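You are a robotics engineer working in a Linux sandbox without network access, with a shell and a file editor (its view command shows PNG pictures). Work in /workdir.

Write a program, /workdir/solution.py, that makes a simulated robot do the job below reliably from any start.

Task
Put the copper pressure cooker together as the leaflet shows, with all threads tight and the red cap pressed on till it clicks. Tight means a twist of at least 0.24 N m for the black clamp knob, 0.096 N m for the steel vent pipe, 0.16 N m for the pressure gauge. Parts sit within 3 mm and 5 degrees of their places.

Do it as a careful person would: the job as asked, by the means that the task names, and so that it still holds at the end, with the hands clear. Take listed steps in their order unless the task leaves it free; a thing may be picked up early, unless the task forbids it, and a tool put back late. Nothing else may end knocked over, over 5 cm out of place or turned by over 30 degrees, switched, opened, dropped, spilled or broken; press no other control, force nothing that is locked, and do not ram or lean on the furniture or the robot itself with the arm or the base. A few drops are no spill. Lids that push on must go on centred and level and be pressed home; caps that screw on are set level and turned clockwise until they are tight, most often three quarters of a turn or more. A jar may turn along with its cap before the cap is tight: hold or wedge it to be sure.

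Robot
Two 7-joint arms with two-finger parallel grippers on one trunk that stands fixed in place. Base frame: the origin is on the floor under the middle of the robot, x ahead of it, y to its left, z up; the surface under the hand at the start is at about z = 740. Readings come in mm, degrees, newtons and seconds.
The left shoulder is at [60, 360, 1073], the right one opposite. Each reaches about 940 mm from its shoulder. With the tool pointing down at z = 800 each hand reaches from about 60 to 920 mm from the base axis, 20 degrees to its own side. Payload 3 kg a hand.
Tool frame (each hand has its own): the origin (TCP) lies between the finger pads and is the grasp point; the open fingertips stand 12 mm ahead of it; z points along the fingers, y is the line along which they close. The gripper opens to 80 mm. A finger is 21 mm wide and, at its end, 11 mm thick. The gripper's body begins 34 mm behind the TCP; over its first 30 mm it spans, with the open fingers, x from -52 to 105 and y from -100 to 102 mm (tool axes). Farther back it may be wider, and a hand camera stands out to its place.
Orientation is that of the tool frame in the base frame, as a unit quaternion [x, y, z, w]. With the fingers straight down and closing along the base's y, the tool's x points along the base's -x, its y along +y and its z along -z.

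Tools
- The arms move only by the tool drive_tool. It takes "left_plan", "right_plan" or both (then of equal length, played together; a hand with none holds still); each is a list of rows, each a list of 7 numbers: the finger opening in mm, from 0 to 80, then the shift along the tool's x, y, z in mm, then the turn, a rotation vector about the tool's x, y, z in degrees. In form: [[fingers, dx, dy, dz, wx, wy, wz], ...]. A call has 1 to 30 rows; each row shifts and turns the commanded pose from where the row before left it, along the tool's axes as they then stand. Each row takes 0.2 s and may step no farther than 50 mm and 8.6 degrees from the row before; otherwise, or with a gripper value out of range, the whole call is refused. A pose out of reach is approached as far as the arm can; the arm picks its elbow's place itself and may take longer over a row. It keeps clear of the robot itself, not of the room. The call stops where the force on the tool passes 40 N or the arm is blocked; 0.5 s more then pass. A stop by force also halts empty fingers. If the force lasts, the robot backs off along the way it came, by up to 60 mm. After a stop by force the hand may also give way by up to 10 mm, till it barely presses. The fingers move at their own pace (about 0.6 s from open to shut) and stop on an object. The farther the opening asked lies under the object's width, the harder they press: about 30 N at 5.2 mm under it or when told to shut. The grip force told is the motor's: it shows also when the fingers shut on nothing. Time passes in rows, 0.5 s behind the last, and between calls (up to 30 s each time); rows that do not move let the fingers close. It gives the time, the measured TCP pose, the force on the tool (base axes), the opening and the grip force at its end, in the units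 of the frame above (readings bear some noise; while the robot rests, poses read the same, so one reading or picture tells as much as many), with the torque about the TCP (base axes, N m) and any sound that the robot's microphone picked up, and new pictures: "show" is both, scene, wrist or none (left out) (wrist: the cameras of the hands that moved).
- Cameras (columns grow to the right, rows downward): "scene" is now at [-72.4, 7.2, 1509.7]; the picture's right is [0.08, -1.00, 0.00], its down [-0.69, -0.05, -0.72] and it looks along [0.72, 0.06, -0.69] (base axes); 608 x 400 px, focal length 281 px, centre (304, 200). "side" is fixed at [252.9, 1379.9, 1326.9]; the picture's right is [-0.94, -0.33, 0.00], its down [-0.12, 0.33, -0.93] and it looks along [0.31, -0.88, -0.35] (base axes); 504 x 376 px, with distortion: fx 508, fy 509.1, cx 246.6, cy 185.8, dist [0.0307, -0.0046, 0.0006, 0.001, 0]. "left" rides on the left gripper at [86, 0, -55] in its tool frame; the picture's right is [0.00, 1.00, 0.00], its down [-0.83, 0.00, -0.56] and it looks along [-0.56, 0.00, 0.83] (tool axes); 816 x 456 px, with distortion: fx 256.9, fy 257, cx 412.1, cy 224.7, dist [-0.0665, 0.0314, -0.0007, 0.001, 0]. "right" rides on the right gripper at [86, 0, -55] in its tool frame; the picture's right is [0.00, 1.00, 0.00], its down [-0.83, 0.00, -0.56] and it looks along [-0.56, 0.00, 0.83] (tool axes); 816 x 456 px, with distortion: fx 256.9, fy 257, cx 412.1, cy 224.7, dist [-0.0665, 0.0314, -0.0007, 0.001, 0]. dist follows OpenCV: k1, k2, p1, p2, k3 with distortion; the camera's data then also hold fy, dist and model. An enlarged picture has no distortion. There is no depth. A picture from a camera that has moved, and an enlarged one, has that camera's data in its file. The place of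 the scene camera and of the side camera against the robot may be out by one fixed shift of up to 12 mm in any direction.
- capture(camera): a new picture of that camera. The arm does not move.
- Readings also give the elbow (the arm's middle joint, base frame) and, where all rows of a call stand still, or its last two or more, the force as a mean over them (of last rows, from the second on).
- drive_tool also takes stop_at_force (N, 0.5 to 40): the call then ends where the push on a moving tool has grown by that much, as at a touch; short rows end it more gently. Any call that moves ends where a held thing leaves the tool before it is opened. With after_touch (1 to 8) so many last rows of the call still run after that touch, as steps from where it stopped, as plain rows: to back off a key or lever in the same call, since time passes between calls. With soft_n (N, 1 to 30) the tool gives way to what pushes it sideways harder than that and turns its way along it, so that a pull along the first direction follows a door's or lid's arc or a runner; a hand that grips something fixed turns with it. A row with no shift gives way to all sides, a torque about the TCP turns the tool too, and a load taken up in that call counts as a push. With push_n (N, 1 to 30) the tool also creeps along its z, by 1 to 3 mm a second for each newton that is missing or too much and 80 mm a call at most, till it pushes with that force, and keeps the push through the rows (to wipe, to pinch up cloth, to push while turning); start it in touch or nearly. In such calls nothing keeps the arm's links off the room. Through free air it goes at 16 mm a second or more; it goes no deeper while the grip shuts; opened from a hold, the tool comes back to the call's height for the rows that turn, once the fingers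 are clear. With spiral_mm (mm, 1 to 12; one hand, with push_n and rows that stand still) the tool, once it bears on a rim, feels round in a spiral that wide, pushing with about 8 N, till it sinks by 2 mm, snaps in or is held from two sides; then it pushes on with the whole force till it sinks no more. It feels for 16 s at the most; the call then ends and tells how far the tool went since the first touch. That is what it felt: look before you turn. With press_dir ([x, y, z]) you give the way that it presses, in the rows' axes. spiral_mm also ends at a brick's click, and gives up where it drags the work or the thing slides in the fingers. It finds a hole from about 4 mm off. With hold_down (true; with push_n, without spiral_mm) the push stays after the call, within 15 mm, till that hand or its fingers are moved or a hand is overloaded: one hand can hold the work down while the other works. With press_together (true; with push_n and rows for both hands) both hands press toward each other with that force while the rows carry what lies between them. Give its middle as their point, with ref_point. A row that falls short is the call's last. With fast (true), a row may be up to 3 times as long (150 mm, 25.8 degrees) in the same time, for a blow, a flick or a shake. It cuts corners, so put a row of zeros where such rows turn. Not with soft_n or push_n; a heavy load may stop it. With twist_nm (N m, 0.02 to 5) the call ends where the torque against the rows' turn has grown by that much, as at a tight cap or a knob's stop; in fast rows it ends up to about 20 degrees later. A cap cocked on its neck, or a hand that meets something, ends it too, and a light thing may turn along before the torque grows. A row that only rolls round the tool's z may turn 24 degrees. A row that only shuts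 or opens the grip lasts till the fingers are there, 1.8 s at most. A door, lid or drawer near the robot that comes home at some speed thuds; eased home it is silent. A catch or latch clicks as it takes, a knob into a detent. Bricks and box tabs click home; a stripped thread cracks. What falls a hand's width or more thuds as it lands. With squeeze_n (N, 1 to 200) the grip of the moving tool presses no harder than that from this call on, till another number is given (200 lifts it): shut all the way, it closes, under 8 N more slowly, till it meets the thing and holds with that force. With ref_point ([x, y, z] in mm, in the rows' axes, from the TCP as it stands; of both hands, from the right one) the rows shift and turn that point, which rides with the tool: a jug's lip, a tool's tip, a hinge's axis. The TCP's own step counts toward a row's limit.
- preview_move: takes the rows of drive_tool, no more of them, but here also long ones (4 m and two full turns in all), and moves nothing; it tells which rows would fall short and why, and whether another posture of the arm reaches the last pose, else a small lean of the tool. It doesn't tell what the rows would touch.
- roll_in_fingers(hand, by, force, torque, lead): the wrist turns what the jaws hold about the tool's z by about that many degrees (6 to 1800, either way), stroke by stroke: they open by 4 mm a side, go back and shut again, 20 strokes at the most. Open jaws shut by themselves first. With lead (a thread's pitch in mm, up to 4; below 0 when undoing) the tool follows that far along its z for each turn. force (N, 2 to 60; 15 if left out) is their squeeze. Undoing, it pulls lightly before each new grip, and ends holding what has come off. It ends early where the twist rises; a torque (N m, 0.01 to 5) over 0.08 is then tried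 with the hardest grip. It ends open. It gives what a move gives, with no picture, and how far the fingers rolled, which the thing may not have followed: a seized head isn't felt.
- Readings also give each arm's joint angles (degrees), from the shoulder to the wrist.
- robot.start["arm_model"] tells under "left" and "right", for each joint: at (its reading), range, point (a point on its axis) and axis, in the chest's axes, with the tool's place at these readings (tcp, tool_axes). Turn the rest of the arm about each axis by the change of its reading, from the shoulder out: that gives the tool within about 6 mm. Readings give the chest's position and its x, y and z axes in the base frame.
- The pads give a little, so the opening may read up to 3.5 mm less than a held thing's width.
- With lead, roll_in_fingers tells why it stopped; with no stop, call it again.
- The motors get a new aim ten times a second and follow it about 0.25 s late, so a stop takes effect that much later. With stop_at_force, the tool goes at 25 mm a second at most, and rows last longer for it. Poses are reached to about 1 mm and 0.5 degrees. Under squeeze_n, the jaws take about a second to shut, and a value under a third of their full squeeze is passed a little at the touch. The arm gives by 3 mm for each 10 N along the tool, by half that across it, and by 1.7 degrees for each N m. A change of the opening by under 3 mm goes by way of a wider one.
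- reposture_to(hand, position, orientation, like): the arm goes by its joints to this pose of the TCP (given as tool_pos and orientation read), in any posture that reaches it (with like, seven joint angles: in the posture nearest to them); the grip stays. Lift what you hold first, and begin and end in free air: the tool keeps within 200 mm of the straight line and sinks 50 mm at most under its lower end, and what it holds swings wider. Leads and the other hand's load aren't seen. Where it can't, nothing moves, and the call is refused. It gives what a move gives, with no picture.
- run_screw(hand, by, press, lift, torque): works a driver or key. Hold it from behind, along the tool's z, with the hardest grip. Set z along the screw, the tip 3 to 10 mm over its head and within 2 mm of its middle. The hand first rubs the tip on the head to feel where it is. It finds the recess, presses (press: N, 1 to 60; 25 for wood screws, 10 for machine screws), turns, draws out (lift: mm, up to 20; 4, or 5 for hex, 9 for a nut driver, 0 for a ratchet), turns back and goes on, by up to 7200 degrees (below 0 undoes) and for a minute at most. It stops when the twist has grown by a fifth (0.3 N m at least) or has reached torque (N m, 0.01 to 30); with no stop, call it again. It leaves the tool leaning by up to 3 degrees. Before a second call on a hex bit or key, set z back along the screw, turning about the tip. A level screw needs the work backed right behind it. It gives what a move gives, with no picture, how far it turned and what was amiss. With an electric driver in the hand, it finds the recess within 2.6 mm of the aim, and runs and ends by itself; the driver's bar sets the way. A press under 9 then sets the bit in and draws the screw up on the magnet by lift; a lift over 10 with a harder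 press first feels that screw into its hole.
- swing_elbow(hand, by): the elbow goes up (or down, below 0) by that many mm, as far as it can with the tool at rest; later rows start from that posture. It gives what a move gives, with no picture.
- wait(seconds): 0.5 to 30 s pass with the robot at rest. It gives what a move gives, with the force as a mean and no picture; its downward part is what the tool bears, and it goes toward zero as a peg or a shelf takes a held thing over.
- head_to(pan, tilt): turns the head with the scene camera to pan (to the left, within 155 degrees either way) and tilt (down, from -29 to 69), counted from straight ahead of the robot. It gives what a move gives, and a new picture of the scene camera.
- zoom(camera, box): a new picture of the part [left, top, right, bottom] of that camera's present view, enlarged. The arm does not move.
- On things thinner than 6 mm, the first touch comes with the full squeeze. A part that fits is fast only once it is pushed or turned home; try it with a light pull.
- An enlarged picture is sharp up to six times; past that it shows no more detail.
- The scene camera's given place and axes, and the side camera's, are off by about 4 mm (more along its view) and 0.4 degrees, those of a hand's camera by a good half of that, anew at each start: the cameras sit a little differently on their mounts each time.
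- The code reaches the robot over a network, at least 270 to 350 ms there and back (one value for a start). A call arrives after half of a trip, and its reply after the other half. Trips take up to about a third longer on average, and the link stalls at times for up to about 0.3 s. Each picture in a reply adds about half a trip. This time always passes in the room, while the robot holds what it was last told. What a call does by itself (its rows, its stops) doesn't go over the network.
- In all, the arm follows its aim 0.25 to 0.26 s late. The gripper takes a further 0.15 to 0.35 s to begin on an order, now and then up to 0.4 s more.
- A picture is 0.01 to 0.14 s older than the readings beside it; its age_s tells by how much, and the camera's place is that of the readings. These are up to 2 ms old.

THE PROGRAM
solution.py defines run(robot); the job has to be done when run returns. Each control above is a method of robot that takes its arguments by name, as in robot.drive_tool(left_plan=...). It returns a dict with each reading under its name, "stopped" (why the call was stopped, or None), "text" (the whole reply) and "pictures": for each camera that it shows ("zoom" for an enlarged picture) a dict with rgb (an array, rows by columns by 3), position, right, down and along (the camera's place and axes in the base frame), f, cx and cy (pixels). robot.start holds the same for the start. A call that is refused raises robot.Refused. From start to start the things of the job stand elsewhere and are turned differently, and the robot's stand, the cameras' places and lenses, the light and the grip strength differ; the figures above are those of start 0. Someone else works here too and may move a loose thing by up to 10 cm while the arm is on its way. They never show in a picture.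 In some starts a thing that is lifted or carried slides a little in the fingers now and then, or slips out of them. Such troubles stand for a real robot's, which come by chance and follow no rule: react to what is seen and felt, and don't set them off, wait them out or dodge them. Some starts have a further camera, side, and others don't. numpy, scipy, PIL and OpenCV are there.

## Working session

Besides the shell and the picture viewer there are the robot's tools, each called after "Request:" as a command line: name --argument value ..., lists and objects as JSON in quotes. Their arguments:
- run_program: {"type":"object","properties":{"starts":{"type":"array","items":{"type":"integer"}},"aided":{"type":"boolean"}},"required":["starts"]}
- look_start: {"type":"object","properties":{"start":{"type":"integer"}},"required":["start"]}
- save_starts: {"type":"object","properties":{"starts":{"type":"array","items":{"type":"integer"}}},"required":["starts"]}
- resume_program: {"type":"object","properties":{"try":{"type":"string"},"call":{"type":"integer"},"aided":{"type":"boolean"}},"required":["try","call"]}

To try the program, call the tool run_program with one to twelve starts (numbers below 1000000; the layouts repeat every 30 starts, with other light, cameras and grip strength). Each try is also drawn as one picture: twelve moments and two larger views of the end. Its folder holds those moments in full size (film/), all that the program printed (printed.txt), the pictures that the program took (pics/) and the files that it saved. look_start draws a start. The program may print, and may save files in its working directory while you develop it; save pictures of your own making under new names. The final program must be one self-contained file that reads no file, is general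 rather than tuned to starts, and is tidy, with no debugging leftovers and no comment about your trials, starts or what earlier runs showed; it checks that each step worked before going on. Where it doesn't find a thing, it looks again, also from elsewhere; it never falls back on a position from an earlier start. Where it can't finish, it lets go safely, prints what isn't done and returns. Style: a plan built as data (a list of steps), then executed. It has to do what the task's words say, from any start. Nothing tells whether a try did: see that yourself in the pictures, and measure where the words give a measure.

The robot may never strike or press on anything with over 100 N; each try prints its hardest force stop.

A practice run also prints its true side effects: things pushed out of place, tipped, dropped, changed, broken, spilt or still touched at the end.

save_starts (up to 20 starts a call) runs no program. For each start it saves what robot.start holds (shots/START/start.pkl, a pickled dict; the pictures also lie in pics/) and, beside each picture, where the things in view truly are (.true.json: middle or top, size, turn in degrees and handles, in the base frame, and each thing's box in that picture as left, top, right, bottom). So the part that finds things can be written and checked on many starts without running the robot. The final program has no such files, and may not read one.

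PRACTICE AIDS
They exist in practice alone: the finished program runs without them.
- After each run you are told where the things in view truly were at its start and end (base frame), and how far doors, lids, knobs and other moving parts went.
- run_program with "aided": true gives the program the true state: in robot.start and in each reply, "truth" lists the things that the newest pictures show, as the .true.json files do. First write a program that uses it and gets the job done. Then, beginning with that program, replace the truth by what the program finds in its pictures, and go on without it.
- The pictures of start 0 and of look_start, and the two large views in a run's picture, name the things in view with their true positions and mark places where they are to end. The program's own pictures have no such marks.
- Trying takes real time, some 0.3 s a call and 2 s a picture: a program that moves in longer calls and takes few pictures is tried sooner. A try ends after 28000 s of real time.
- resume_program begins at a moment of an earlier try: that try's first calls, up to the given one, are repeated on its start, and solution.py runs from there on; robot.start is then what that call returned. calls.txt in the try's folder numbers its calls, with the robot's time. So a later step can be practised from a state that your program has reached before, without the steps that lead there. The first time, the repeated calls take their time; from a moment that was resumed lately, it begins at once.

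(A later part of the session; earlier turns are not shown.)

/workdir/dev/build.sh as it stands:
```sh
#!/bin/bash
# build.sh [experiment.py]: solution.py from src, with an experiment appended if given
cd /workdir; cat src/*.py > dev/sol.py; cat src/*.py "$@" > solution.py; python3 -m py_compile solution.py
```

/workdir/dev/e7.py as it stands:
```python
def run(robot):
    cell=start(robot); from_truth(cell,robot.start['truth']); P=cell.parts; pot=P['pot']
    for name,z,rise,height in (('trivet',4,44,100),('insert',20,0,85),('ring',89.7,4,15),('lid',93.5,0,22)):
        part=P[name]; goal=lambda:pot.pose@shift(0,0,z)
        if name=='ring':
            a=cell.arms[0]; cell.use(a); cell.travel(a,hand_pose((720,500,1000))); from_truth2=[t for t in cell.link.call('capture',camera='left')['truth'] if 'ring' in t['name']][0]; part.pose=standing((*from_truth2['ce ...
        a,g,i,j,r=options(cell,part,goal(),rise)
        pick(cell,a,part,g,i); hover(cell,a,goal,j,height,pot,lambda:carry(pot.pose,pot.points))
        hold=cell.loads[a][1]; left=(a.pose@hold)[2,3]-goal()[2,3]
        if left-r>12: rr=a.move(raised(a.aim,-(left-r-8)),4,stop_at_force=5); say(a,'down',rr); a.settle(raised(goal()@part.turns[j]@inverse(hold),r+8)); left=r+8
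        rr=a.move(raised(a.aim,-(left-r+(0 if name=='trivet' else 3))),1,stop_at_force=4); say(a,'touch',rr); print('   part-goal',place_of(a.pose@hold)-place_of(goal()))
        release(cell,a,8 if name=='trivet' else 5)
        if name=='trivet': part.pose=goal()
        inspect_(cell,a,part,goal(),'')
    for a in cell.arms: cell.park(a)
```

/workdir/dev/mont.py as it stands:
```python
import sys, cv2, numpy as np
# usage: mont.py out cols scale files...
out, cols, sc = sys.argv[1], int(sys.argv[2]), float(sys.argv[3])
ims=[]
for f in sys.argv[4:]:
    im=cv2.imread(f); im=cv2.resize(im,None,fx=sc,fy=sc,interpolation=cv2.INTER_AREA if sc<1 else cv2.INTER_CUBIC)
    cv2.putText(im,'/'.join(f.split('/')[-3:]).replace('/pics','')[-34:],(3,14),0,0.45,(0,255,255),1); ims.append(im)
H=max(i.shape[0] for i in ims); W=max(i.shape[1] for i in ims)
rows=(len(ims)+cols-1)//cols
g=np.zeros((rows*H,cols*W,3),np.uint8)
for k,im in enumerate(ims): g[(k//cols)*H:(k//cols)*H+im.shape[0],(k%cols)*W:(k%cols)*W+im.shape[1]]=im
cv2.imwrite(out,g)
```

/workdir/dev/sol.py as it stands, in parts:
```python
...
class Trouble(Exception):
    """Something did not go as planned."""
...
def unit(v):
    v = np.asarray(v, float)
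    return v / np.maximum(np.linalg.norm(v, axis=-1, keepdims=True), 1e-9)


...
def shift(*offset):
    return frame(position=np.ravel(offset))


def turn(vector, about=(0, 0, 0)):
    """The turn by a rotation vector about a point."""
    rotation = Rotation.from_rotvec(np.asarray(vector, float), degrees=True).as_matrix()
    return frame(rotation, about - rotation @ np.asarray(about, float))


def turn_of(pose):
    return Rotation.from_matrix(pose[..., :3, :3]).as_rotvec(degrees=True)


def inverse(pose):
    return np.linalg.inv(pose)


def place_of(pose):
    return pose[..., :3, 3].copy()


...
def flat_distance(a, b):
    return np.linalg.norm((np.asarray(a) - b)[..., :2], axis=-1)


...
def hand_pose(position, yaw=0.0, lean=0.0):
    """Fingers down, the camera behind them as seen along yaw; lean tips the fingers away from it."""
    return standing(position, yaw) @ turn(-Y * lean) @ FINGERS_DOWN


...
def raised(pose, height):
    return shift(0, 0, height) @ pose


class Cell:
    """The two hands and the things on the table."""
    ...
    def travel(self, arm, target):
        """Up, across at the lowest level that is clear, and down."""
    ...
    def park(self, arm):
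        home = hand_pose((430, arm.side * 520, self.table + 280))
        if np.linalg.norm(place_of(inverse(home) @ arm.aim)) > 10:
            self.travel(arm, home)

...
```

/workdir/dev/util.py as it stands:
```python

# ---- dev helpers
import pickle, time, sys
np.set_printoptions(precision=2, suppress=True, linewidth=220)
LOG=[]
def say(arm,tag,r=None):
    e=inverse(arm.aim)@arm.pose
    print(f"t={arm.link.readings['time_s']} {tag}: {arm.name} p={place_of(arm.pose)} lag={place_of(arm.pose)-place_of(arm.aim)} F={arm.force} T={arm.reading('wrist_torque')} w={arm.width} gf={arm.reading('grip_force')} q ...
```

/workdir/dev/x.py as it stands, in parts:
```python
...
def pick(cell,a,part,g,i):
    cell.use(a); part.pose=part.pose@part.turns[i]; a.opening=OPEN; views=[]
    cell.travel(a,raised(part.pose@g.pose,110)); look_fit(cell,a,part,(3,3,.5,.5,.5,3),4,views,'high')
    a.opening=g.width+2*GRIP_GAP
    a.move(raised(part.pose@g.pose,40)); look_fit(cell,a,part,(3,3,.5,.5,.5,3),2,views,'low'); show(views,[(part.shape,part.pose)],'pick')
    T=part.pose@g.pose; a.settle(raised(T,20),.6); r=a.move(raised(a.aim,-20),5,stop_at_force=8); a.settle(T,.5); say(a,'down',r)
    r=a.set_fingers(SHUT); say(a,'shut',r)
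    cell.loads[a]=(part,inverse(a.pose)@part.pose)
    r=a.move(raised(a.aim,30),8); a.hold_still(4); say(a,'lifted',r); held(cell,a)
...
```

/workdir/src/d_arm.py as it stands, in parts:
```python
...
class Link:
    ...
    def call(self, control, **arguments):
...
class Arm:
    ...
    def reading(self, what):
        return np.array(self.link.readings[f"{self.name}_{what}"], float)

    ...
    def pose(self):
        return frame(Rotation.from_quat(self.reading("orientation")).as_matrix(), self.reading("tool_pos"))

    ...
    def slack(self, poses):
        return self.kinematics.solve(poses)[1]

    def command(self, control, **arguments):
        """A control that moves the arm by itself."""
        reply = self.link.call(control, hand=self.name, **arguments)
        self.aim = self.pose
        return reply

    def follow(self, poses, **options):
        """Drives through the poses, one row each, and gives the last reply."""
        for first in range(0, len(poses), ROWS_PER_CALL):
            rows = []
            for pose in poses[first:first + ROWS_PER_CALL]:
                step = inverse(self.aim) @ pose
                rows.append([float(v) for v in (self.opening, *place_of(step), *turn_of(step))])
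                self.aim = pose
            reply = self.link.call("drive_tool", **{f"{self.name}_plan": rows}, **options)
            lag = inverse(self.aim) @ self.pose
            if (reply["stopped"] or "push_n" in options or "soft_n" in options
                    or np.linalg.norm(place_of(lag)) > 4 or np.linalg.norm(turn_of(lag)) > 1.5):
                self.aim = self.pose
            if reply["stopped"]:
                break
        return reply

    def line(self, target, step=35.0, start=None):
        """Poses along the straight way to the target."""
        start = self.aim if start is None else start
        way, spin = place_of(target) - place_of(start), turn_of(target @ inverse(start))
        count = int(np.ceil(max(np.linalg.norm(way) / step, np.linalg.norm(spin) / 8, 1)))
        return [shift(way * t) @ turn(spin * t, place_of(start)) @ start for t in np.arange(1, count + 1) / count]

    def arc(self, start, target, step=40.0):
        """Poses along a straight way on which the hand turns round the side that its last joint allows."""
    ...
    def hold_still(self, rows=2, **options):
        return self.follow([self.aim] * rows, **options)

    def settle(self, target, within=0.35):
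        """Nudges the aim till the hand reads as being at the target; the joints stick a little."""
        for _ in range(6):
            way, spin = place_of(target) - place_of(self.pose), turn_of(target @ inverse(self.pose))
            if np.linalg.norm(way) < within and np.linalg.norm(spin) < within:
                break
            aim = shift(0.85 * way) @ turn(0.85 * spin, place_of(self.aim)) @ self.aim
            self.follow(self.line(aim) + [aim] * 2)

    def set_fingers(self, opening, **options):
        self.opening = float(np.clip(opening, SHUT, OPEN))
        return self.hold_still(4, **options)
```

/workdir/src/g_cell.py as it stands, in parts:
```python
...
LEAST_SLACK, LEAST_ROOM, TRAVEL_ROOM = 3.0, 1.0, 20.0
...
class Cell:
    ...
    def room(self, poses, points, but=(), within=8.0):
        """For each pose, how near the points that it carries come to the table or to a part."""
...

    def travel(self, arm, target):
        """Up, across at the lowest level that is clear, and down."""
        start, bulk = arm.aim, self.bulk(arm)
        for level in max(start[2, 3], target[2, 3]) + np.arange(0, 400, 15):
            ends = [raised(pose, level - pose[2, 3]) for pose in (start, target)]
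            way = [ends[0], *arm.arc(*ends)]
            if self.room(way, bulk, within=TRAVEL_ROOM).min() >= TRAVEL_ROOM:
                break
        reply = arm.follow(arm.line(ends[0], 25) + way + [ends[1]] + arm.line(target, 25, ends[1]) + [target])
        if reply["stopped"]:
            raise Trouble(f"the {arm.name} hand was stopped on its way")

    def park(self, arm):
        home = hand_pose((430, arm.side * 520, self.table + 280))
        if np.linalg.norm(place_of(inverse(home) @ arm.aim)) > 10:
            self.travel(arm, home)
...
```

```bash
cd /workdir/runs/009_start0 && cut -c1-260 printed.txt | sed 's/extra=\["[a-z]* joints allow[^]]*\]"\]//' | head -60; ls; cd /workdir; python3 dev/mont.py v/m.png 1 0.6 runs/009_start0/d00[1-8]*.jpg
```

```text
trivet option 10.758952219109467 left [-0.  -0.  23.2] tilt [  0. 180.] yaw -135.0 (np.int64(0), np.int64(0), np.int64(38))
  fit trivet high [850.8  349.02 740.02] tilt [-0.11  0.16] yaw -47.4 0.52
  fit trivet low [850.96 349.11 739.75] tilt [-0.1   0.22] yaw -47.5 0.51
t=57.1 down: left p=[852.1 349.1 763.4] lag=[0.51 0.58 0.7 ] F=[ 0.4 -0.1  0.2] T=[ 0.    0.01 -0.01] w=28.9 gf=0.1 q=[ 2. 75. -4. 43.  4. 63. -3.] stop=None 
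t=59.2 shut: left p=[852.1 349.1 763.3] lag=[0.51 0.58 0.6 ] F=[0.2 0.8 0.6] T=[ 0.    0.03 -0.03] w=23.6 gf=29.7 q=[ 2. 75. -4. 43.  4. 63. -3.] stop=None 
t=62.7 lifted: left p=[852.2 348.3 792.7] lag=[ 0.61 -0.22 -0.  ] F=[-0.6 -0.6 -0.5] T=[0.02 0.   0.03] w=23.6 gf=29.8 q=[ 2. 71. -4. 46.  4. 63. -3.] stop=None 
  held trivet  change [-1.35  0.47 -0.19] [-0.42 -0.15 -0.48] 0.46 w 23.6
  fit pot [740.03 145.99 740.02] tilt [0.21 0.13] yaw -90.1 0.65
  fit pot [739.94 145.93 740.06] tilt [0.16 0.22] yaw -90.1 0.62
  held trivet hover change [ 0.35 -0.39  0.  ] [ 0.08 -0.18 -0.  ] 0.53 w 23.5
t=90.7 hover: left p=[740.3 145.5 867.8] lag=[-0.02  1.16 -0.06] F=[-0.2 -0.5 -0.1] T=[0.   0.01 0.  ] w=23.5 gf=29.7 q=[ 15.  43.   3.  85.  -2.  53. -26.]
   part-goal [ -0.05  -0.4  100.38]
t=94.7 down: left p=[740.2 145.1 813.1] lag=[-0.12  0.76 -0.38] F=[-0.2  0.  -1.1] T=[-0.01 -0.01 -0.04] w=23.5 gf=29.8 q=[ 15.  48.   3.  84.  -3.  48. -26.] stop=None 
t=106.0 touch: left p=[740.6 146.8 806.4] lag=[-0.09  2.52  0.48] F=[ 0.5  0.8 -0.7] T=[0.03 0.   0.01] w=23.5 gf=30.2 q=[ 15.  49.   3.  84.  -3.  48. -26.] stop=None 
   part-goal [ 0.35  1.01 38.98]
t=108.1 open: left p=[740.5 146.8 806.5] lag=[-0.19  2.52  0.58] F=[-1.3  0.4  0. ] T=[0.04 0.   0.  ] w=31.4 gf=0.1 q=[ 15.  49.   3.  85.  -3.  47. -26.] stop=None 
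t=110.3 up: left p=[740.2 146.5 865.8] lag=[-0.49  2.22 -0.12] F=[ 0.1  0.4 -0.1] T=[0.01 0.01 0.03] w=31.4 gf=0.1 q=[ 15.  43.   3.  86.  -3.  52. -26.] stop=None 
CHECK trivet  [740.26 146.56 744.58] tilt [-0.83  0.07] yaw -90.4 vs goal [0.3  0.64 0.52] 0.71
insert option 6.1602526057350255 right [-1.56  0.   58.35] tilt [  0. 155.] yaw 180.0 (np.int64(8), np.int64(10), np.float64(0.0))
  fit insert high [882.83 -62.7  740.15] tilt [ 0.16 -0.22] yaw 17.0 0.67
  fit insert low [882.85 -62.78 740.14] tilt [ 0.03 -0.11] yaw 17.0 0.66
t=151.3 down: right p=[881.  -63.2 798.9] lag=[-0.7  -0.2   0.22] F=[-0.3  0.5 -0.4] T=[-0.01  0.01  0.01] w=28.7 gf=0.0 q=[20. 79.  0. 38. -2. 38.  4.] stop=None 
t=153.3 shut: right p=[882.1 -63.5 799. ] lag=[ 0.4  -0.5   0.32] F=[ 0.  -0.4 -0.9] T=[-0.01  0.01  0.  ] w=19.1 gf=30.1 q=[20. 80.  0. 36. -2. 38.  4.] stop=None 
t=156.8 lifted: right p=[881.7 -63.5 829.3] lag=[-0.   -0.5   0.62] F=[-0.1  0.8 -1.5] T=[0.02 0.03 0.  ] w=19.1 gf=30.1 q=[20. 74.  0. 43. -2. 38.  4.] stop=None 
  held insert  change [-0.16 -0.53  0.34] [ 0.06  0.06 -0.03] 0.67 w 19.1
  fit pot [740.03 145.69 740.04] tilt [0.12 0.15] yaw -90.1 0.59
  fit pot [740.16 145.91 739.98] tilt [0.1  0.04] yaw -90.3 0.65
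  held insert hover change [ 0.02 -0.03  0.01] [-0.01 -0.02  0.01] 0.72 w 19.1
t=185.2 hover: right p=[740.3 144.7 904.4] lag=[ 0.7   0.19 -0.18] F=[ 1.2 -0.3 -1.2] T=[-0.03  0.   -0.01] w=19.1 gf=30.3 q=[ 25.  58.  16.  62.  -3.  38. -26.]
   part-goal [ 0.4  -0.12 85.3 ]
t=190.4 down: right p=[739.9 144.9 826.3] lag=[ 0.3   0.39 -0.97] F=[-0.4 -0.4 -1.8] T=[ 0.   -0.01  0.01] w=19.1 gf=29.4 q=[ 26.  67.  16.  59.  -4.  33. -28.] stop=None 
t=195.0 touch: right p=[740.3 144.7 820.3] lag=[0. 0. 0.] F=[0.1 0.2 0.1] T=[-0.02  0.09 -0.01] w=19.1 gf=30.2 q=[ 26.  67.  16.  59.  -4.  32. -28.] stop=stopped in row 11 (right hand): the force on the tool changed by as much as was asked; the commanded pose
   part-goal [ 0.92 -0.09  1.21]
t=197.2 open: right p=[740.3 144.7 820.3] lag=[0. 0. 0.] F=[0.4 0.3 0.1] T=[0.02 0.   0.01] w=23.8 gf=0.1 q=[ 26.  67.  16.  59.  -4.  32. -28.] stop=None 
t=199.5 up: right p=[739.6 144.5 879.2] lag=[-0.7 -0.2 -1.1] F=[-0.4  0.7  0. ] T=[ 0.    0.01 -0.03] w=23.8 gf=0.1 q=[ 25.  60.  16.  62.  -4.  36. -27.] stop=None 
CHECK insert  [740.54 146.01 761.39] tilt [ 0.21 -0.36] yaw 59.6 vs goal [0.36 0.13 1.4 ] 0.68
ring option 1.2286731092817416 left [-0.  81.  16.2] tilt [  0. 180.] yaw 180.0 (np.int64(22), np.int64(2), np.float64(4.0))
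  fit ring high [751.7  482.73 739.95] tilt [-0.17  0.  ] yaw -30.0 0.71
  fit ring low [751.69 482.73 740.  ] tilt [-0.19  0.06] yaw -30.0 0.69
t=236.5 down: left p=[792.1 552.9 755.8] lag=[0.15 0.23 0.27] F=[-0.3 -0.1 -1. ] T=[ 0.   -0.01 -0.01] w=17.4 gf=0.1 q=[ -7.  64. -11.  66.  12.  52. -50.] stop=None 
t=238.6 shut: left p=[792.  552.9 755.9] lag=[0.05 0.23 0.37] F=[ 0.  -0.4 -1.1] T=[ 0.06 -0.06 -0.02] w=7.6 gf=30.1 q=[ -7.  64. -11.  66.  12.  52. -50.] stop=None 
t=242.1 lifted: left p=[791.9 552.2 785.4] lag=[-0.05 -0.47 -0.13] F=[-0.7 -0.6 -0.2] T=[ 0.06 -0.02  0.  ] w=7.6 gf=29.5 q=[ -6.  61. -13.  68.  14.  53. -51.] stop=None 
  held ring  change [0.5  0.03 0.18] [ 0.11 -0.36 -0.  ] 0.7 w 7.6
  fit pot [740.18 145.56 740.41] tilt [-0.04  0.11] yaw -89.9 0.54
  fit pot [740.21 145.54 740.39] tilt [-0.08  0.1 ] yaw -89.9 0.51
  held ring hover change [-0.12 -0.05  0.47] [-0.3  -0.07 -0.  ] 0.67 w 7.5
t=267.1 hover: left p=[805.  322.  912.7] lag=[0. 0. 0.] F=[1.1 0.  0.1] T=[ 0.03 -0.04  0.  ] w=7.5 gf=30.0 q=[-38.  78.  81.  69. -76.  86. -19.]
   part-goal [  3.38 123.55  65.64]
t=268.5 down: left p=[805.1 322.  912.5] lag=[0. 0. 0.] F=[ 0.5  0.  -0.4] T=[ 0.08 -0.03  0.01] w=7.5 gf=30.0 q=[-38.  78.  81.  69. -76.  86. -19.] stop=None extra=['left hand out of reach, approached as far as the arm can: row 2 (row 2: the arm would meet t
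t=278.6 touch: left p=[805.  322.9 909. ] lag=[0. 0. 0.] F=[-0.4  0.8 -0.8] T=[ 0.06 -0.02 -0.02] w=7.5 gf=30.2 q=[-38.  83.  87.  69. -83.  90. -18.] stop=None 
   part-goal [  3.36 124.41  62.09]
t=280.7 open: left p=[805. 323. 909.] lag=[0.  0.1 0. ] F=[-0.3 -0.1  0.3] T=[0.   0.01 0.01] w=13.0 gf=0.1 q=[-38.  83.  87.  69. -83.  90. -18.] stop=None 
t=282.9 up: left p=[805.  321.5 969.3] lag=[ 0.  -1.4  0.3] F=[ 0.5 -0.1  0.1] T=[ 0.   -0.03 -0.01] w=13.0 gf=0.0 q=[-37.  79.  90.  66. -81.  95. -19.] stop=None 
Traceback (most recent call last):
  File "solution.py", line 1021, in run
    inspect_(cell,a,part,goal(),'')
calls.txt
d001_pick.jpg
d002_held.jpg
d003_heldhover.jpg
d004_hover.jpg
d005_check.jpg
d006_pick.jpg
d007_held.jpg
d008_heldhover.jpg
d009_hover.jpg
d010_check.jpg
d011_pick.jpg
d012_held.jpg
d013_heldhover.jpg
d014_hover.jpg
film
film.png
pics
printed.txt
solution.py
```

View /workdir/runs/009_start0/film.png

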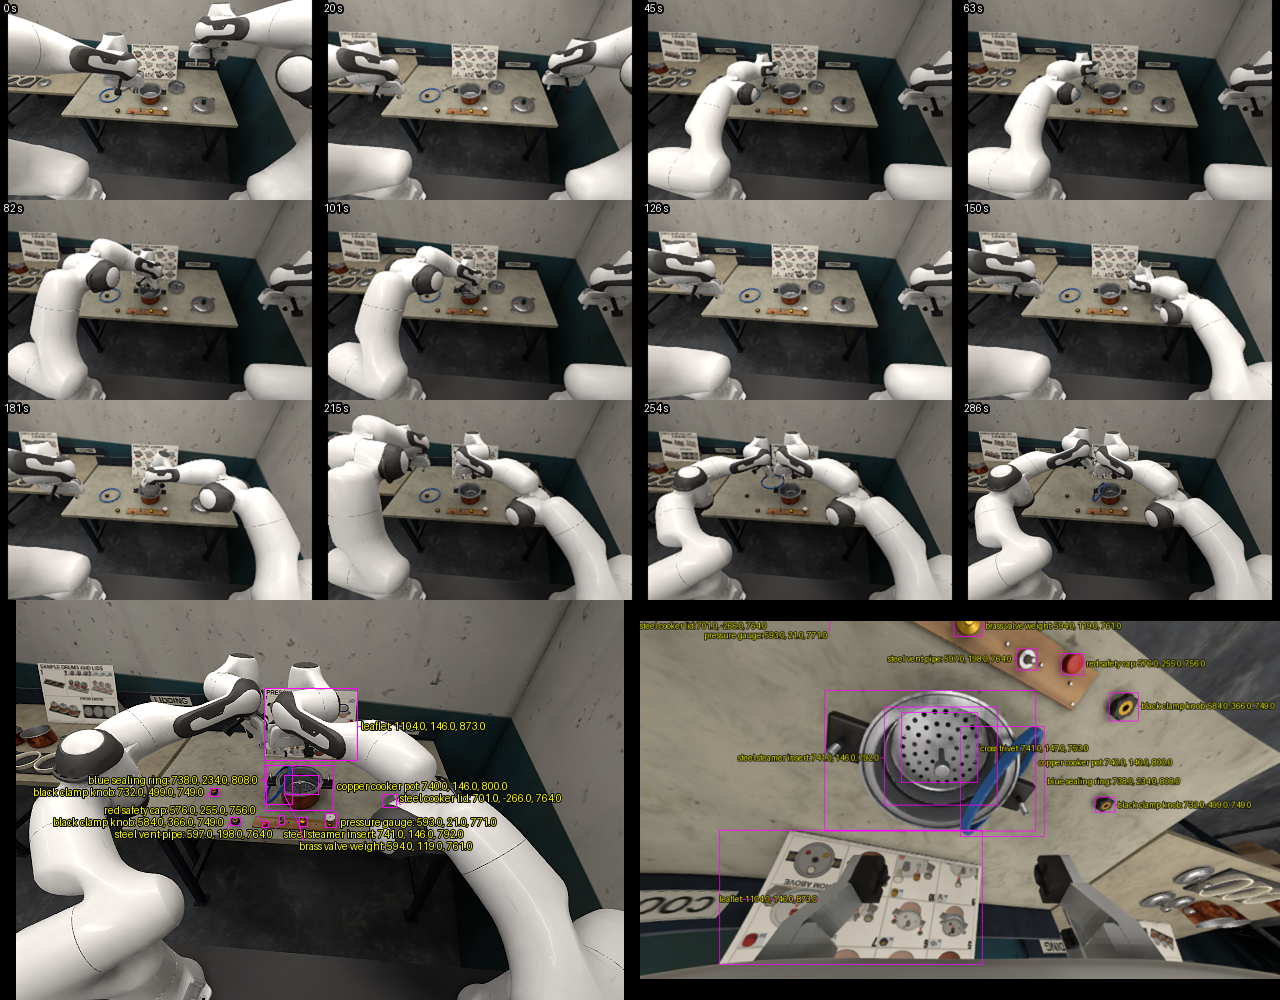

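```bash
cd /workdir/runs/009_start0 && sed -n '98,125p' calls.txt | cut -c1-330; grep -n "def use" -A8 solution.py; grep -n "def park" -A5 solution.py
```

```text
98 179.2 s drive_tool
99 180.7 s drive_tool
100 182.2 s drive_tool
101 183.7 s drive_tool
102 185.2 s drive_tool
103 190.4 s drive_tool
104 191.9 s drive_tool
105 195.0 s drive_tool
106 197.2 s drive_tool
107 199.5 s drive_tool
108 202.9 s drive_tool
109 203.2 s zoom
110 204.9 s drive_tool
111 205.2 s zoom
112 206.8 s drive_tool
113 210.5 s drive_tool
114 210.9 s capture
115 214.4 s drive_tool
116 218.3 s drive_tool
117 218.7 s zoom
118 220.6 s drive_tool
119 221.1 s zoom
120 222.9 s drive_tool
121 224.4 s drive_tool
122 225.9 s drive_tool
123 227.7 s drive_tool
124 229.2 s drive_tool
125 230.7 s drive_tool
910:    def use(self, arm):
911-        for other in self.arms:
912-            if other is not arm:
913-                self.park(other)
914-
915-    def pose_costs(self, arm, poses, opening, but=()):
916-        """How awkward each of these hand poses is to come down to; infinite where it can't be done."""
917-        joints, slack = arm.kinematics.solve(np.concatenate([poses, raised(poses, 70)]))
918-        slack = slack.reshape(2, -1).min(axis=0)
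905:    def park(self, arm):
906-        home = hand_pose((430, arm.side * 520, self.table + 280))
907-        if np.linalg.norm(place_of(inverse(home) @ arm.aim)) > 10:
908-            self.travel(arm, home)
909-
910-    def use(self, arm):
```

```bash
cd /workdir && cat > dev/e8.py <<'EOF'
def run(robot):
    cell=Cell(robot); a=cell.arms[0]; cell.park(cell.arms[1]); 
    np.set_printoptions(precision=1,sign=' ',floatmode='fixed')
    for T in (hand_pose((740,146,900),-45),hand_pose((820,60,900),-20,12)):
        cell.travel(a,T); a.hold_still(3)
        def e(): return np.r_[place_of(a.pose)-place_of(T)]
        def q(): return a.reading('joint angles')
        print('start',e(),q())
        for ax in (Y,X,Z):
            out=[]
            for k in [*range(1,11),*range(9,-11,-1),*range(-9,1)]:
                a.follow([shift(ax*k*.3)@T]*3); out.append(e()@ax)
            print(ax,np.array(out))
        print('return from offsets')
        for d in ((0,0,6),(0,0,6),(0,0,6),(4,4,6),(4,4,6),(4,4,6),(-4,-4,6),(-4,-4,6),(4,-4,6),(4,-4,6),(0,0,20),(0,0,20)):
            a.follow([shift(d)@T]*2+[T]*3); print(d,e(),turn_of(a.pose@inverse(T)),q()); 
        r=cell.link.call('wait',seconds=3); print('waited',e())
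        for opt in ({},{'stop_at_force':4},{'stop_at_force':4}):
            out=[]
            for k in range(1,7):
                a.follow([raised(T,-2*k+1),raised(T,-2*k)],**opt); out.append(e()+[0,0,2*k])
            print(opt,*out)
            a.follow([T]*3); print(e())
EOF
dev/build.sh dev/util.py dev/x.py dev/e8.py
```

```text
(no output)
```

Request:
run_program --starts '[0]' --aided true

```text
start 0: the program ran to its end; ended at 475 s after 313 calls; force stops 0; side effects: none; picture: runs/010_start0/film.png
truly, at the start (base frame, mm): copper cooker pot middle [740.0, 146.0, 800.0], turned -90.0 degrees; cross trivet middle [851.0, 349.0, 748.0], turned -47.0 degrees; steel steamer insert middle [883.0, -63.0, 771.0], turned -103.0 degrees; blue sealing ring middle [752.0, 483.0, 745.0], turned -65.0 degrees; steel cooker lid middle [701.0, -266.0, 764.0], turned 127.0 degrees; brass valve weight middle [594.0, 119.0, 761.0], turned -87.0 degrees; black clamp knob middle [584.0, 366.0, 749.0], turned -5.0 degrees; black clamp knob middle [732.0, 499.0, 749.0], turned 54.0 degrees; steel vent pipe middle [597.0, 198.0, 764.0], turned -106.0 degrees; red safety cap middle [576.0, 255.0, 756.0], turned 15.0 degrees; pressure gauge middle [593.0, 21.0, 771.0], turned -90.0 degrees
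truly, at the end (base frame, mm): copper cooker pot middle [740.0, 146.0, 800.0], turned -90.0 degrees; cross trivet middle [851.0, 349.0, 748.0], turned -47.0 degrees; steel steamer insert middle [883.0, -63.0, 771.0], turned -103.0 degrees; blue sealing ring middle [752.0, 483.0, 745.0], turned -65.0 degrees; steel cooker lid middle [701.0, -266.0, 764.0], turned 127.0 degrees; brass valve weight middle [594.0, 119.0, 761.0], turned -87.0 degrees; black clamp knob middle [584.0, 366.0, 749.0], turned -5.0 degrees; black clamp knob middle [732.0, 499.0, 749.0], turned 54.0 degrees; steel vent pipe middle [597.0, 198.0, 764.0], turned -106.0 degrees; red safety cap middle [576.0, 255.0, 756.0], turned 15.0 degrees; pressure gauge middle [593.0, 21.0, 771.0], turned -90.0 degrees; leaflet middle [1104.0, 146.0, 873.0], turned -90.0 degrees
.1 -0.1] [-0.8 -0.1  0.1] [ 0.0 -1.0  0.1] [ 0.1 -0.6 -0.5]
[ 1.0 -0.1 -0.4]
{'stop_at_force': 4} [ 1.2 -0.1 -0.5] [ 1.0 -0.1  0.6] [ 1.1 -0.1  0.1] [ 0.1 -0.4  0.7] [-0.7 -0.4 -0.4] [-0.7 -0.1 -0.4]
[-1.0  0.9 -0.1]
{'stop_at_force': 4} [ 0.3  0.3  0.5] [ 0.2  0.2 -0.3] [ 0.4  0.4 -0.9] [ 0.3 -0.5  0.3] [-0.6 -0.3 -0.3] [ 0.1 -0.4 -0.6]
[ 0.2 -1.5 -0.3]
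start [-0.6 -0.4  1.7] [19.2 55.6  4.0 61.1 -4.2 51.4  3.5]
[ 0.0  1.0  0.0] [-0.1  0.3  1.3  1.3  1.3  1.6  2.5  3.3  3.3  3.3  3.3  3.4  2.3  2.3  2.3  2.3  1.3  0.3  0.4 -0.7 -0.7 -0.7 -0.7 -1.7 -1.7 -1.6 -1.6 -1.7 -2.8 -2.7 -2.7 -2.7 -2.7 -1.3 -1.3 -1.3 -0.7 -0.7  0.5  0.6]
[ 1.0  0.0  0.0] [ 0.7  0.7  0.7  1.7  1.7  1.7  1.7  2.4  2.4  2.4  3.1  3.1  3.1  2.1  2.1  2.1  2.1  0.9  0.9  0.9  0.9 -0.8 -0.8 -0.7 -1.6 -1.6 -1.8 -1.8 -2.8 -2.8 -2.8 -2.8 -1.8 -1.7 -1.7 -1.8 -1.8 -1.0  0.3  0.3]
[ 0.0  0.0  1.0] [ 0.3  0.8  0.9  0.9  0.9  2.2  2.1  2.1  2.1  2.1  2.1  2.1  2.1  2.1  0.9  2.1  0.6  0.7 -0.3 -0.2 -0.2 -0.2 -0.2 -1.1 -1.4 -1.3 -2.3 -2.4 -2.4 -3.2 -3.4 -3.3 -3.3 -2.3 -2.3 -1.2 -1.5 -1.5 -1.5 -0.5]
return from offsets
(0, 0, 6) [-0.4  0.5  0.2] [-0.2 -0.1  0.1] [19.1 55.6  4.0 61.3 -4.2 51.2  3.4]
(0, 0, 6) [ 0.7  0.5 -0.4] [-0.3  0.1  0.1] [19.1 56.0  4.0 60.7 -4.2 51.4  3.4]
(0, 0, 6) [-0.1  0.2 -0.2] [-0.3  0.0  0.0] [19.1 55.7  4.0 61.1 -4.2 51.3  3.4]
(4, 4, 6) [-0.1  0.0 -0.5] [-0.2 -0.1  0.1] [19.2 55.8  4.0 61.0 -4.2 51.3  3.4]
(4, 4, 6) [ 0.7 -0.1 -0.2] [-0.2 -0.1  0.1] [19.1 56.0  4.0 60.6 -4.2 51.5  3.4]
(4, 4, 6) [-0.4 -0.1 -0.4] [-0.2 -0.1  0.1] [19.2 55.7  4.0 61.2 -4.2 51.2  3.5]
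(-4, -4, 6) [ 0.5  0.3 -1.0] [-0.3  0.1  0.1] [19.1 56.0  4.0 60.8 -4.2 51.3  3.4]
(-4, -4, 6) [ 0.6  0.8  0.3] [-0.3  0.0  0.0] [19.1 55.8  4.0 60.8 -4.2 51.4  3.3]
(4, -4, 6) [ 0.1 -0.7  0.2] [-0.3  0.0  0.0] [19.2 55.9  4.0 60.7 -4.2 51.4  3.5]
(4, -4, 6) [-0.4 -0.7 -0.9] [-0.3  0.0  0.0] [19.2 55.9  4.0 60.9 -4.2 51.3  3.5]
(0, 0, 20) [ 0.0 -0.4  0.1] [-0.2  0.0  0.1] [19.2 55.9  4.0 60.8 -4.2 51.4  3.5]
(0, 0, 20) [-1.1  0.9  1.0] [-0.2 -0.1  0.1] [19.1 55.3  4.0 61.7 -4.2 51.0  3.4]
waited [-1.1  0.9  0.8]
{} [-0.3  0.5  0.0] [ 0.0  0.7 -0.4] [ 0.2  0.6  0.5] [-0.9  0.2  0.1] [-0.3  0.5 -1.3] [-0.3  0.1 -0.2]
[ 0.6  0.6 -0.9]
{'stop_at_force': 4} [ 0.7 -0.5  0.1] [ 0.2 -0.5 -0.7] [ 0.9  0.4 -0.5] [ 0.6  1.5 -0.7] [ 0.7  0.5 -0.9] [ 0.2  0.1  0.8]
[-0.1  0.2  0.3]
{'stop_at_force': 4} [ 0.0 -0.7 -0.3] [ 0.4 -1.2 -0.8] [ 1.0  0.1 -1.0] [ 1.0  0.0  0.3] [ 0.2  0.0  0.5] [ 1.0  0.1 -1.4]
[-0.8  0.1 -0.8]
```

```bash
cd /workdir && cat runs/010_start0/printed.txt
```

```text
start [-0.7  0.3  0.7] [ 10.6  39.7   8.6  86.4  -6.5  54.3 -23.7]
[ 0.0  1.0  0.0] [ 0.2  0.3  0.3  0.3  0.3  1.3  1.2  1.3  2.6  3.1  3.2  2.2  2.2  2.4  2.4  1.2  1.2  0.2  0.2 -0.6 -1.8 -1.7 -1.7 -0.7 -0.9 -0.9 -2.0 -1.8 -1.8 -1.8 -1.7 -1.7 -0.8 -0.8 -0.9 -0.9 -0.7 -0.6 -0.6 -0.6]
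[ 1.0  0.0  0.0] [ 0.3  0.3  0.3  0.3  1.3  1.3  1.3  2.4  2.5  2.4  2.4  2.4  1.2  1.3  1.1  1.0  1.4  0.3  0.3  0.3 -0.8 -0.7 -0.7 -0.7 -0.7 -0.7 -1.8 -1.8 -1.8 -1.8 -1.8 -1.8 -1.8 -1.8 -1.8 -1.8 -0.7 -0.8  0.2  0.2]
[ 0.0  0.0  1.0] [-0.5  0.6  0.5  1.5  1.5  2.5  2.5  2.5  2.5  2.5  2.6  2.4  0.9  0.9  0.9  0.9  0.9  0.1  0.2  0.1 -1.0 -0.9 -1.2 -1.0 -2.0 -1.9 -2.0 -2.0 -2.0 -2.0 -2.0 -2.0 -2.0 -2.0 -2.0 -1.1 -1.1  0.1  0.0  0.1]
return from offsets
(0, 0, 6) [ 0.8  0.3  0.6] [-0.3 -0.0  0.3] [ 10.6  39.9   8.6  86.0  -6.5  54.5 -23.8]
(0, 0, 6) [ 0.7 -0.9  0.5] [-0.3 -0.0  0.3] [ 10.7  40.0   8.6  85.9  -6.5  54.5 -23.7]
(0, 0, 6) [ 0.6 -0.9 -0.5] [-0.3 -0.0  0.3] [ 10.7  40.0   8.6  86.0  -6.5  54.4 -23.7]
(4, 4, 6) [-0.7 -0.6  0.0] [-0.3 -0.0  0.3] [ 10.6  39.8   8.6  86.3  -6.5  54.3 -23.7]
(4, 4, 6) [-0.4 -0.7 -0.9] [-0.3 -0.0  0.3] [ 10.6  39.9   8.6  86.3  -6.6  54.2 -23.6]
(4, 4, 6) [ 1.7 -1.4 -1.1] [-0.3 -0.0  0.3] [ 10.7  40.3   8.6  85.5  -6.6  54.5 -23.6]
(-4, -4, 6) [ 0.1 -0.3 -1.2] [-0.3 -0.0  0.3] [ 10.6  40.0   8.6  86.2  -6.6  54.3 -23.7]
(-4, -4, 6) [-0.3  0.6 -0.3] [-0.3 -0.0  0.3] [ 10.5  39.8   8.6  86.3  -6.5  54.3 -23.7]
(4, -4, 6) [-0.6  0.0  0.4] [-0.3 -0.0  0.3] [ 10.6  39.7   8.6  86.4  -6.5  54.3 -23.7]
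(4, -4, 6) [-0.9 -0.5  0.2] [-0.3 -0.0  0.3] [ 10.6  39.7   8.6  86.4  -6.6  54.3 -23.7]
(0, 0, 20) [-1.8  0.0 -0.3] [-0.3 -0.0  0.3] [ 10.6  39.6   8.7  86.7  -6.6  54.1 -23.6]
(0, 0, 20) [-0.9 -1.6 -1.2] [-0.3 -0.0  0.3] [ 10.7  39.9   8.7  86.4  -6.6  54.2 -23.5]
waited [-0.9 -1.5 -1.1]
{} [-0.5 -0.1 -0.4] [-0.4 -0.4 -0.8] [ 0.7  0.1 -0.1] [-0.8 -0.1  0.1] [ 0.0 -1.0  0.1] [ 0.1 -0.6 -0.5]
[ 1.0 -0.1 -0.4]
{'stop_at_force': 4} [ 1.2 -0.1 -0.5] [ 1.0 -0.1  0.6] [ 1.1 -0.1  0.1] [ 0.1 -0.4  0.7] [-0.7 -0.4 -0.4] [-0.7 -0.1 -0.4]
[-1.0  0.9 -0.1]
{'stop_at_force': 4} [ 0.3  0.3  0.5] [ 0.2  0.2 -0.3] [ 0.4  0.4 -0.9] [ 0.3 -0.5  0.3] [-0.6 -0.3 -0.3] [ 0.1 -0.4 -0.6]
[ 0.2 -1.5 -0.3]
start [-0.6 -0.4  1.7] [19.2 55.6  4.0 61.1 -4.2 51.4  3.5]
[ 0.0  1.0  0.0] [-0.1  0.3  1.3  1.3  1.3  1.6  2.5  3.3  3.3  3.3  3.3  3.4  2.3  2.3  2.3  2.3  1.3  0.3  0.4 -0.7 -0.7 -0.7 -0.7 -1.7 -1.7 -1.6 -1.6 -1.7 -2.8 -2.7 -2.7 -2.7 -2.7 -1.3 -1.3 -1.3 -0.7 -0.7  0.5  0.6]
[ 1.0  0.0  0.0] [ 0.7  0.7  0.7  1.7  1.7  1.7  1.7  2.4  2.4  2.4  3.1  3.1  3.1  2.1  2.1  2.1  2.1  0.9  0.9  0.9  0.9 -0.8 -0.8 -0.7 -1.6 -1.6 -1.8 -1.8 -2.8 -2.8 -2.8 -2.8 -1.8 -1.7 -1.7 -1.8 -1.8 -1.0  0.3  0.3]
[ 0.0  0.0  1.0] [ 0.3  0.8  0.9  0.9  0.9  2.2  2.1  2.1  2.1  2.1  2.1  2.1  2.1  2.1  0.9  2.1  0.6  0.7 -0.3 -0.2 -0.2 -0.2 -0.2 -1.1 -1.4 -1.3 -2.3 -2.4 -2.4 -3.2 -3.4 -3.3 -3.3 -2.3 -2.3 -1.2 -1.5 -1.5 -1.5 -0.5]
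return from offsets
(0, 0, 6) [-0.4  0.5  0.2] [-0.2 -0.1  0.1] [19.1 55.6  4.0 61.3 -4.2 51.2  3.4]
(0, 0, 6) [ 0.7  0.5 -0.4] [-0.3  0.1  0.1] [19.1 56.0  4.0 60.7 -4.2 51.4  3.4]
(0, 0, 6) [-0.1  0.2 -0.2] [-0.3  0.0  0.0] [19.1 55.7  4.0 61.1 -4.2 51.3  3.4]
(4, 4, 6) [-0.1  0.0 -0.5] [-0.2 -0.1  0.1] [19.2 55.8  4.0 61.0 -4.2 51.3  3.4]
(4, 4, 6) [ 0.7 -0.1 -0.2] [-0.2 -0.1  0.1] [19.1 56.0  4.0 60.6 -4.2 51.5  3.4]
(4, 4, 6) [-0.4 -0.1 -0.4] [-0.2 -0.1  0.1] [19.2 55.7  4.0 61.2 -4.2 51.2  3.5]
(-4, -4, 6) [ 0.5  0.3 -1.0] [-0.3  0.1  0.1] [19.1 56.0  4.0 60.8 -4.2 51.3  3.4]
(-4, -4, 6) [ 0.6  0.8  0.3] [-0.3  0.0  0.0] [19.1 55.8  4.0 60.8 -4.2 51.4  3.3]
(4, -4, 6) [ 0.1 -0.7  0.2] [-0.3  0.0  0.0] [19.2 55.9  4.0 60.7 -4.2 51.4  3.5]
(4, -4, 6) [-0.4 -0.7 -0.9] [-0.3  0.0  0.0] [19.2 55.9  4.0 60.9 -4.2 51.3  3.5]
(0, 0, 20) [ 0.0 -0.4  0.1] [-0.2  0.0  0.1] [19.2 55.9  4.0 60.8 -4.2 51.4  3.5]
(0, 0, 20) [-1.1  0.9  1.0] [-0.2 -0.1  0.1] [19.1 55.3  4.0 61.7 -4.2 51.0  3.4]
waited [-1.1  0.9  0.8]
{} [-0.3  0.5  0.0] [ 0.0  0.7 -0.4] [ 0.2  0.6  0.5] [-0.9  0.2  0.1] [-0.3  0.5 -1.3] [-0.3  0.1 -0.2]
[ 0.6  0.6 -0.9]
{'stop_at_force': 4} [ 0.7 -0.5  0.1] [ 0.2 -0.5 -0.7] [ 0.9  0.4 -0.5] [ 0.6  1.5 -0.7] [ 0.7  0.5 -0.9] [ 0.2  0.1  0.8]
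[-0.1  0.2  0.3]
{'stop_at_force': 4} [ 0.0 -0.7 -0.3] [ 0.4 -1.2 -0.8] [ 1.0  0.1 -1.0] [ 1.0  0.0  0.3] [ 0.2  0.0  0.5] [ 1.0  0.1 -1.4]
[-0.8  0.1 -0.8]
```

```bash
cd /workdir
python3 - <<'EOF'
s=open('src/d_arm.py').read()
a=s.index('    def settle'); b=s.index('    def set_fingers')
s=s[:a]+'''    def settle(self, target, within=0.6):
        """Nudges the aim till the hand reads as being at the target."""
        for _ in range(5):
            way, spin = place_of(target) - place_of(self.pose), turn_of(target @ inverse(self.pose))
            way, spin = way * (np.abs(way) > within), spin * (np.abs(spin) > 0.5)
            if not way.any() and not spin.any():
                break
            aim = shift(way) @ turn(spin, place_of(self.aim)) @ self.aim
            self.follow(self.line(aim) + [aim])

'''+s[b:]
s=s.replace('''            if reply["stopped"]:
                break
''','''            if "out of reach" in reply["text"]:
                self.aim = self.pose
                raise Trouble(f"the {self.name} hand fell short of its aim")
            if reply["stopped"]:
                break
''')
s=s.replace('''    def command(self''','''    def within_reach(self, poses):
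        """The poses, with those that are too far out drawn in toward the shoulder."""
        poses = np.array(poses)
        inward = unit((self.kinematics.shoulder - place_of(poses)) * [1, 1, 0])
        short = flat_distance(place_of(poses), self.kinematics.shoulder) > 600
        for _ in range(30):
            if short.any():
                short[short] = self.slack(poses[short]) < 1
                poses[short, :3, 3] += 6 * inward[short]
        return list(poses)

    def command(self''')
open('src/d_arm.py','w').write(s)
s=open('src/g_cell.py').read()
a=s.index('    def travel'); b=s.index('    def park')
s=s[:a]+'''    def travel(self, arm, target):
        """Goes to the target, no lower on the way than is needed to clear all things."""
        straight, bulk = np.array([arm.aim, *arm.arc(arm.aim, target)]), self.bulk(arm)
        for level in straight[:, 2, 3].min() + np.arange(0, 400, 12):
            way = straight.copy()
            way[:, 2, 3] = np.maximum(way[:, 2, 3], level)
            if self.room(way, bulk, within=TRAVEL_ROOM).min() >= TRAVEL_ROOM:
                break
        rows = []
        for pose in [*arm.within_reach(way), target]:
            rows += arm.line(pose, 45 if 0 < len(rows) and pose is not target else 25, rows[-1] if rows else None)
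        if arm.follow(rows + [target])["stopped"]:
            raise Trouble(f"the {arm.name} hand was stopped on its way")

'''+s[b:]
open('src/g_cell.py','w').write(s)
s=open('dev/util.py').read()
s=s.replace("if not l.startswith(('left_','right_','time_s','chest','head'))","if not l.startswith(('left_','right_','time_s','chest','head','left joints allow','right joints allow'))").replace("stop={r['stopped']} ","")
open('dev/util.py','w').write(s)
s=open('dev/e7.py').read()
s=s.replace("('trivet',4,44,100),('insert',20,0,85)","('trivet',4.7,44,100),('insert',21,0,85)")
open('dev/e7.py','w').write(s)
EOF
sed -i 's/a.settle(T,.5)/a.settle(T)/' dev/x.py; dev/build.sh dev/util.py dev/x.py dev/e7.py
```

```text
(no output)
```

Request:
run_program --starts '[0]' --aided true

```text
start 0: the program crashed; ended at 164 s after 87 calls; force stops 0; side effects: none; picture: runs/011_start0/film.png
truly, at the start (base frame, mm): copper cooker pot middle [740.0, 146.0, 800.0], turned -90.0 degrees; cross trivet middle [851.0, 349.0, 748.0], turned -47.0 degrees; steel steamer insert middle [883.0, -63.0, 771.0], turned -103.0 degrees; blue sealing ring middle [752.0, 483.0, 745.0], turned -65.0 degrees; steel cooker lid middle [701.0, -266.0, 764.0], turned 127.0 degrees; brass valve weight middle [594.0, 119.0, 761.0], turned -87.0 degrees; black clamp knob middle [584.0, 366.0, 749.0], turned -5.0 degrees; black clamp knob middle [732.0, 499.0, 749.0], turned 54.0 degrees; steel vent pipe middle [597.0, 198.0, 764.0], turned -106.0 degrees; red safety cap middle [576.0, 255.0, 756.0], turned 15.0 degrees; pressure gauge middle [593.0, 21.0, 771.0], turned -90.0 degrees
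truly, at the end (base frame, mm): copper cooker pot middle [740.0, 146.0, 800.0], turned -90.0 degrees; cross trivet middle [740.0, 147.0, 753.0], turned -90.0 degrees; steel steamer insert middle [740.0, 147.0, 792.0], turned -60.0 degrees; blue sealing ring middle [752.0, 483.0, 745.0], turned -65.0 degrees; steel cooker lid middle [701.0, -266.0, 764.0], turned 127.0 degrees; brass valve weight middle [594.0, 119.0, 761.0], turned -87.0 degrees; black clamp knob middle [584.0, 366.0, 749.0], turned -5.0 degrees; black clamp knob middle [732.0, 499.0, 749.0], turned 54.0 degrees; steel vent pipe middle [597.0, 198.0, 764.0], turned -106.0 degrees; red safety cap middle [576.0, 255.0, 756.0], turned 15.0 degrees; pressure gauge middle [593.0, 21.0, 771.0], turned -90.0 degrees; leaflet middle [1104.0, 146.0, 873.0], turned -90.0 degrees
0.6 0.1 0. ] T=[ 0.1   0.04 -0.05] w=19.3 gf=30.3 q=[20. 80. -1. 37. -1. 38.  4.] extra=[]
t=126.5 lifted: right p=[882.7 -62.4 830.1] lag=[3.  0.3 1.3] F=[-0.1  0.9 -1.6] T=[0.   0.01 0.01] w=19.3 gf=30.1 q=[20. 74. -1. 42. -1. 38.  4.] extra=[]
  held insert  change [ 0.1   0.4  -0.05] [-0.13  0.19  0.06] 0.68 w 19.3
  fit pot [739.86 145.79 739.93] tilt [0.21 0.16] yaw -90.0 0.56
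  fit pot [740.09 145.86 740.1 ] tilt [0.11 0.1 ] yaw -90.3 0.64
  held insert hover change [ 0.03 -0.01 -0.02] [-0.03 -0.01  0.01] 0.72 w 19.3
t=145.4 hover: right p=[739.7 144.7 905. ] lag=[2.65 1.63 0.73] F=[ 0.1 -0.2 -1. ] T=[-0.01  0.02 -0.03] w=19.3 gf=29.7 q=[ 26.  58.  16.  63.  -2.  38. -27.]
   part-goal [ 0.11  0.01 85.01]
t=150.5 down: right p=[739.4 143.5 826.8] lag=[ 2.35  0.43 -0.46] F=[-0.2  0.3 -1.3] T=[-0.01  0.03  0.01] w=19.3 gf=29.7 q=[ 26.  66.  15.  60.  -3.  33. -28.] extra=[]
t=155.0 touch: right p=[739.6 145.8 819.9] lag=[0. 0. 0.] F=[ 0.3 -0.1  1. ] T=[ 0.01 -0.09  0.02] w=19.3 gf=30.0 q=[ 27.  67.  15.  58.  -3.  32. -28.] extra=["stopped in row 12 (right hand): the force on the tool changed by as much as was asked; the commanded pose now lies on the row's line, as far along as the tool got"]
   part-goal [ 0.1   1.18 -0.09]
t=157.2 open: right p=[739.7 145.8 819.9] lag=[0.1 0.  0. ] F=[ 0.   0.1 -0.3] T=[ 0.02 -0.01  0.01] w=24.0 gf=0.0 q=[ 27.  67.  15.  58.  -3.  32. -28.] extra=[]
t=159.5 up: right p=[740.1 144.5 879.6] lag=[ 0.5 -1.3 -0.3] F=[-0.4 -1.2  0.3] T=[ 0.01 -0.01 -0.02] w=24.0 gf=0.0 q=[ 26.  60.  16.  62.  -3.  36. -27.] extra=[]
Traceback (most recent call last):
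  File "solution.py", line 1038, in run
    inspect_(cell,a,part,goal(),'')
    ~~~~~~~~^^^^^^^^^^^^^^^^^^^^^^^
  File "solution.py", line 1022, in inspect_
    cell.travel(a,hand_pose((*(c-toward(az+dy)*45)[:2],cell.table+205),az+dy,-5)); views.append(cell.cameras[a].look(carry(goal,part.points)))
    ~~~~~~~~~~~^^^^^^^^^^^^^^^^^^^^^^^^^^^^^^^^^^^^^^^^^^^^^^^^^^^^^^^^^^^^^^^^^^
  File "solution.py", line 919, in travel
    if arm.follow(rows + [target])["stopped"]:
       ~~~~~~~~~~^^^^^^^^^^^^^^^^^
  File "solution.py", line 611, in follow
    raise Trouble(f"the {self.name} hand fell short of its aim")
<run_path>.Trouble: the right hand fell short of its aim
```

```bash
cd /workdir && sed -n '/^ring option/,$p' runs/011_start0/printed.txt | cut -c1-420; python3 dev/mont.py v/m.png 2 0.55 runs/011_start0/d0{04,05,13,14,15,18,19,20}*.jpg
```

```text
[ WARN:0@0.052] global loadsave.cpp:275 findDecoder imread_('runs/011_start0/d013*.jpg'): can't open/read file: check file path/integrity
Traceback (most recent call last):
  File "/workdir/dev/mont.py", line 6, in <module>
    im=cv2.imread(f); im=cv2.resize(im,None,fx=sc,fy=sc,interpolation=cv2.INTER_AREA if sc<1 else cv2.INTER_CUBIC)
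                         ~~~~~~~~~~^^^^^^^^^^^^^^^^^^^^^^^^^^^^^^^^^^^^^^^^^^^^^^^^^^^^^^^^^^^^^^^^^^^^^^^^^^^^^^^
cv2.error: OpenCV(4.12.0) /io/opencv/modules/imgproc/src/resize.cpp:4208: error: (-215:Assertion failed) !ssize.empty() in function 'resize'
```

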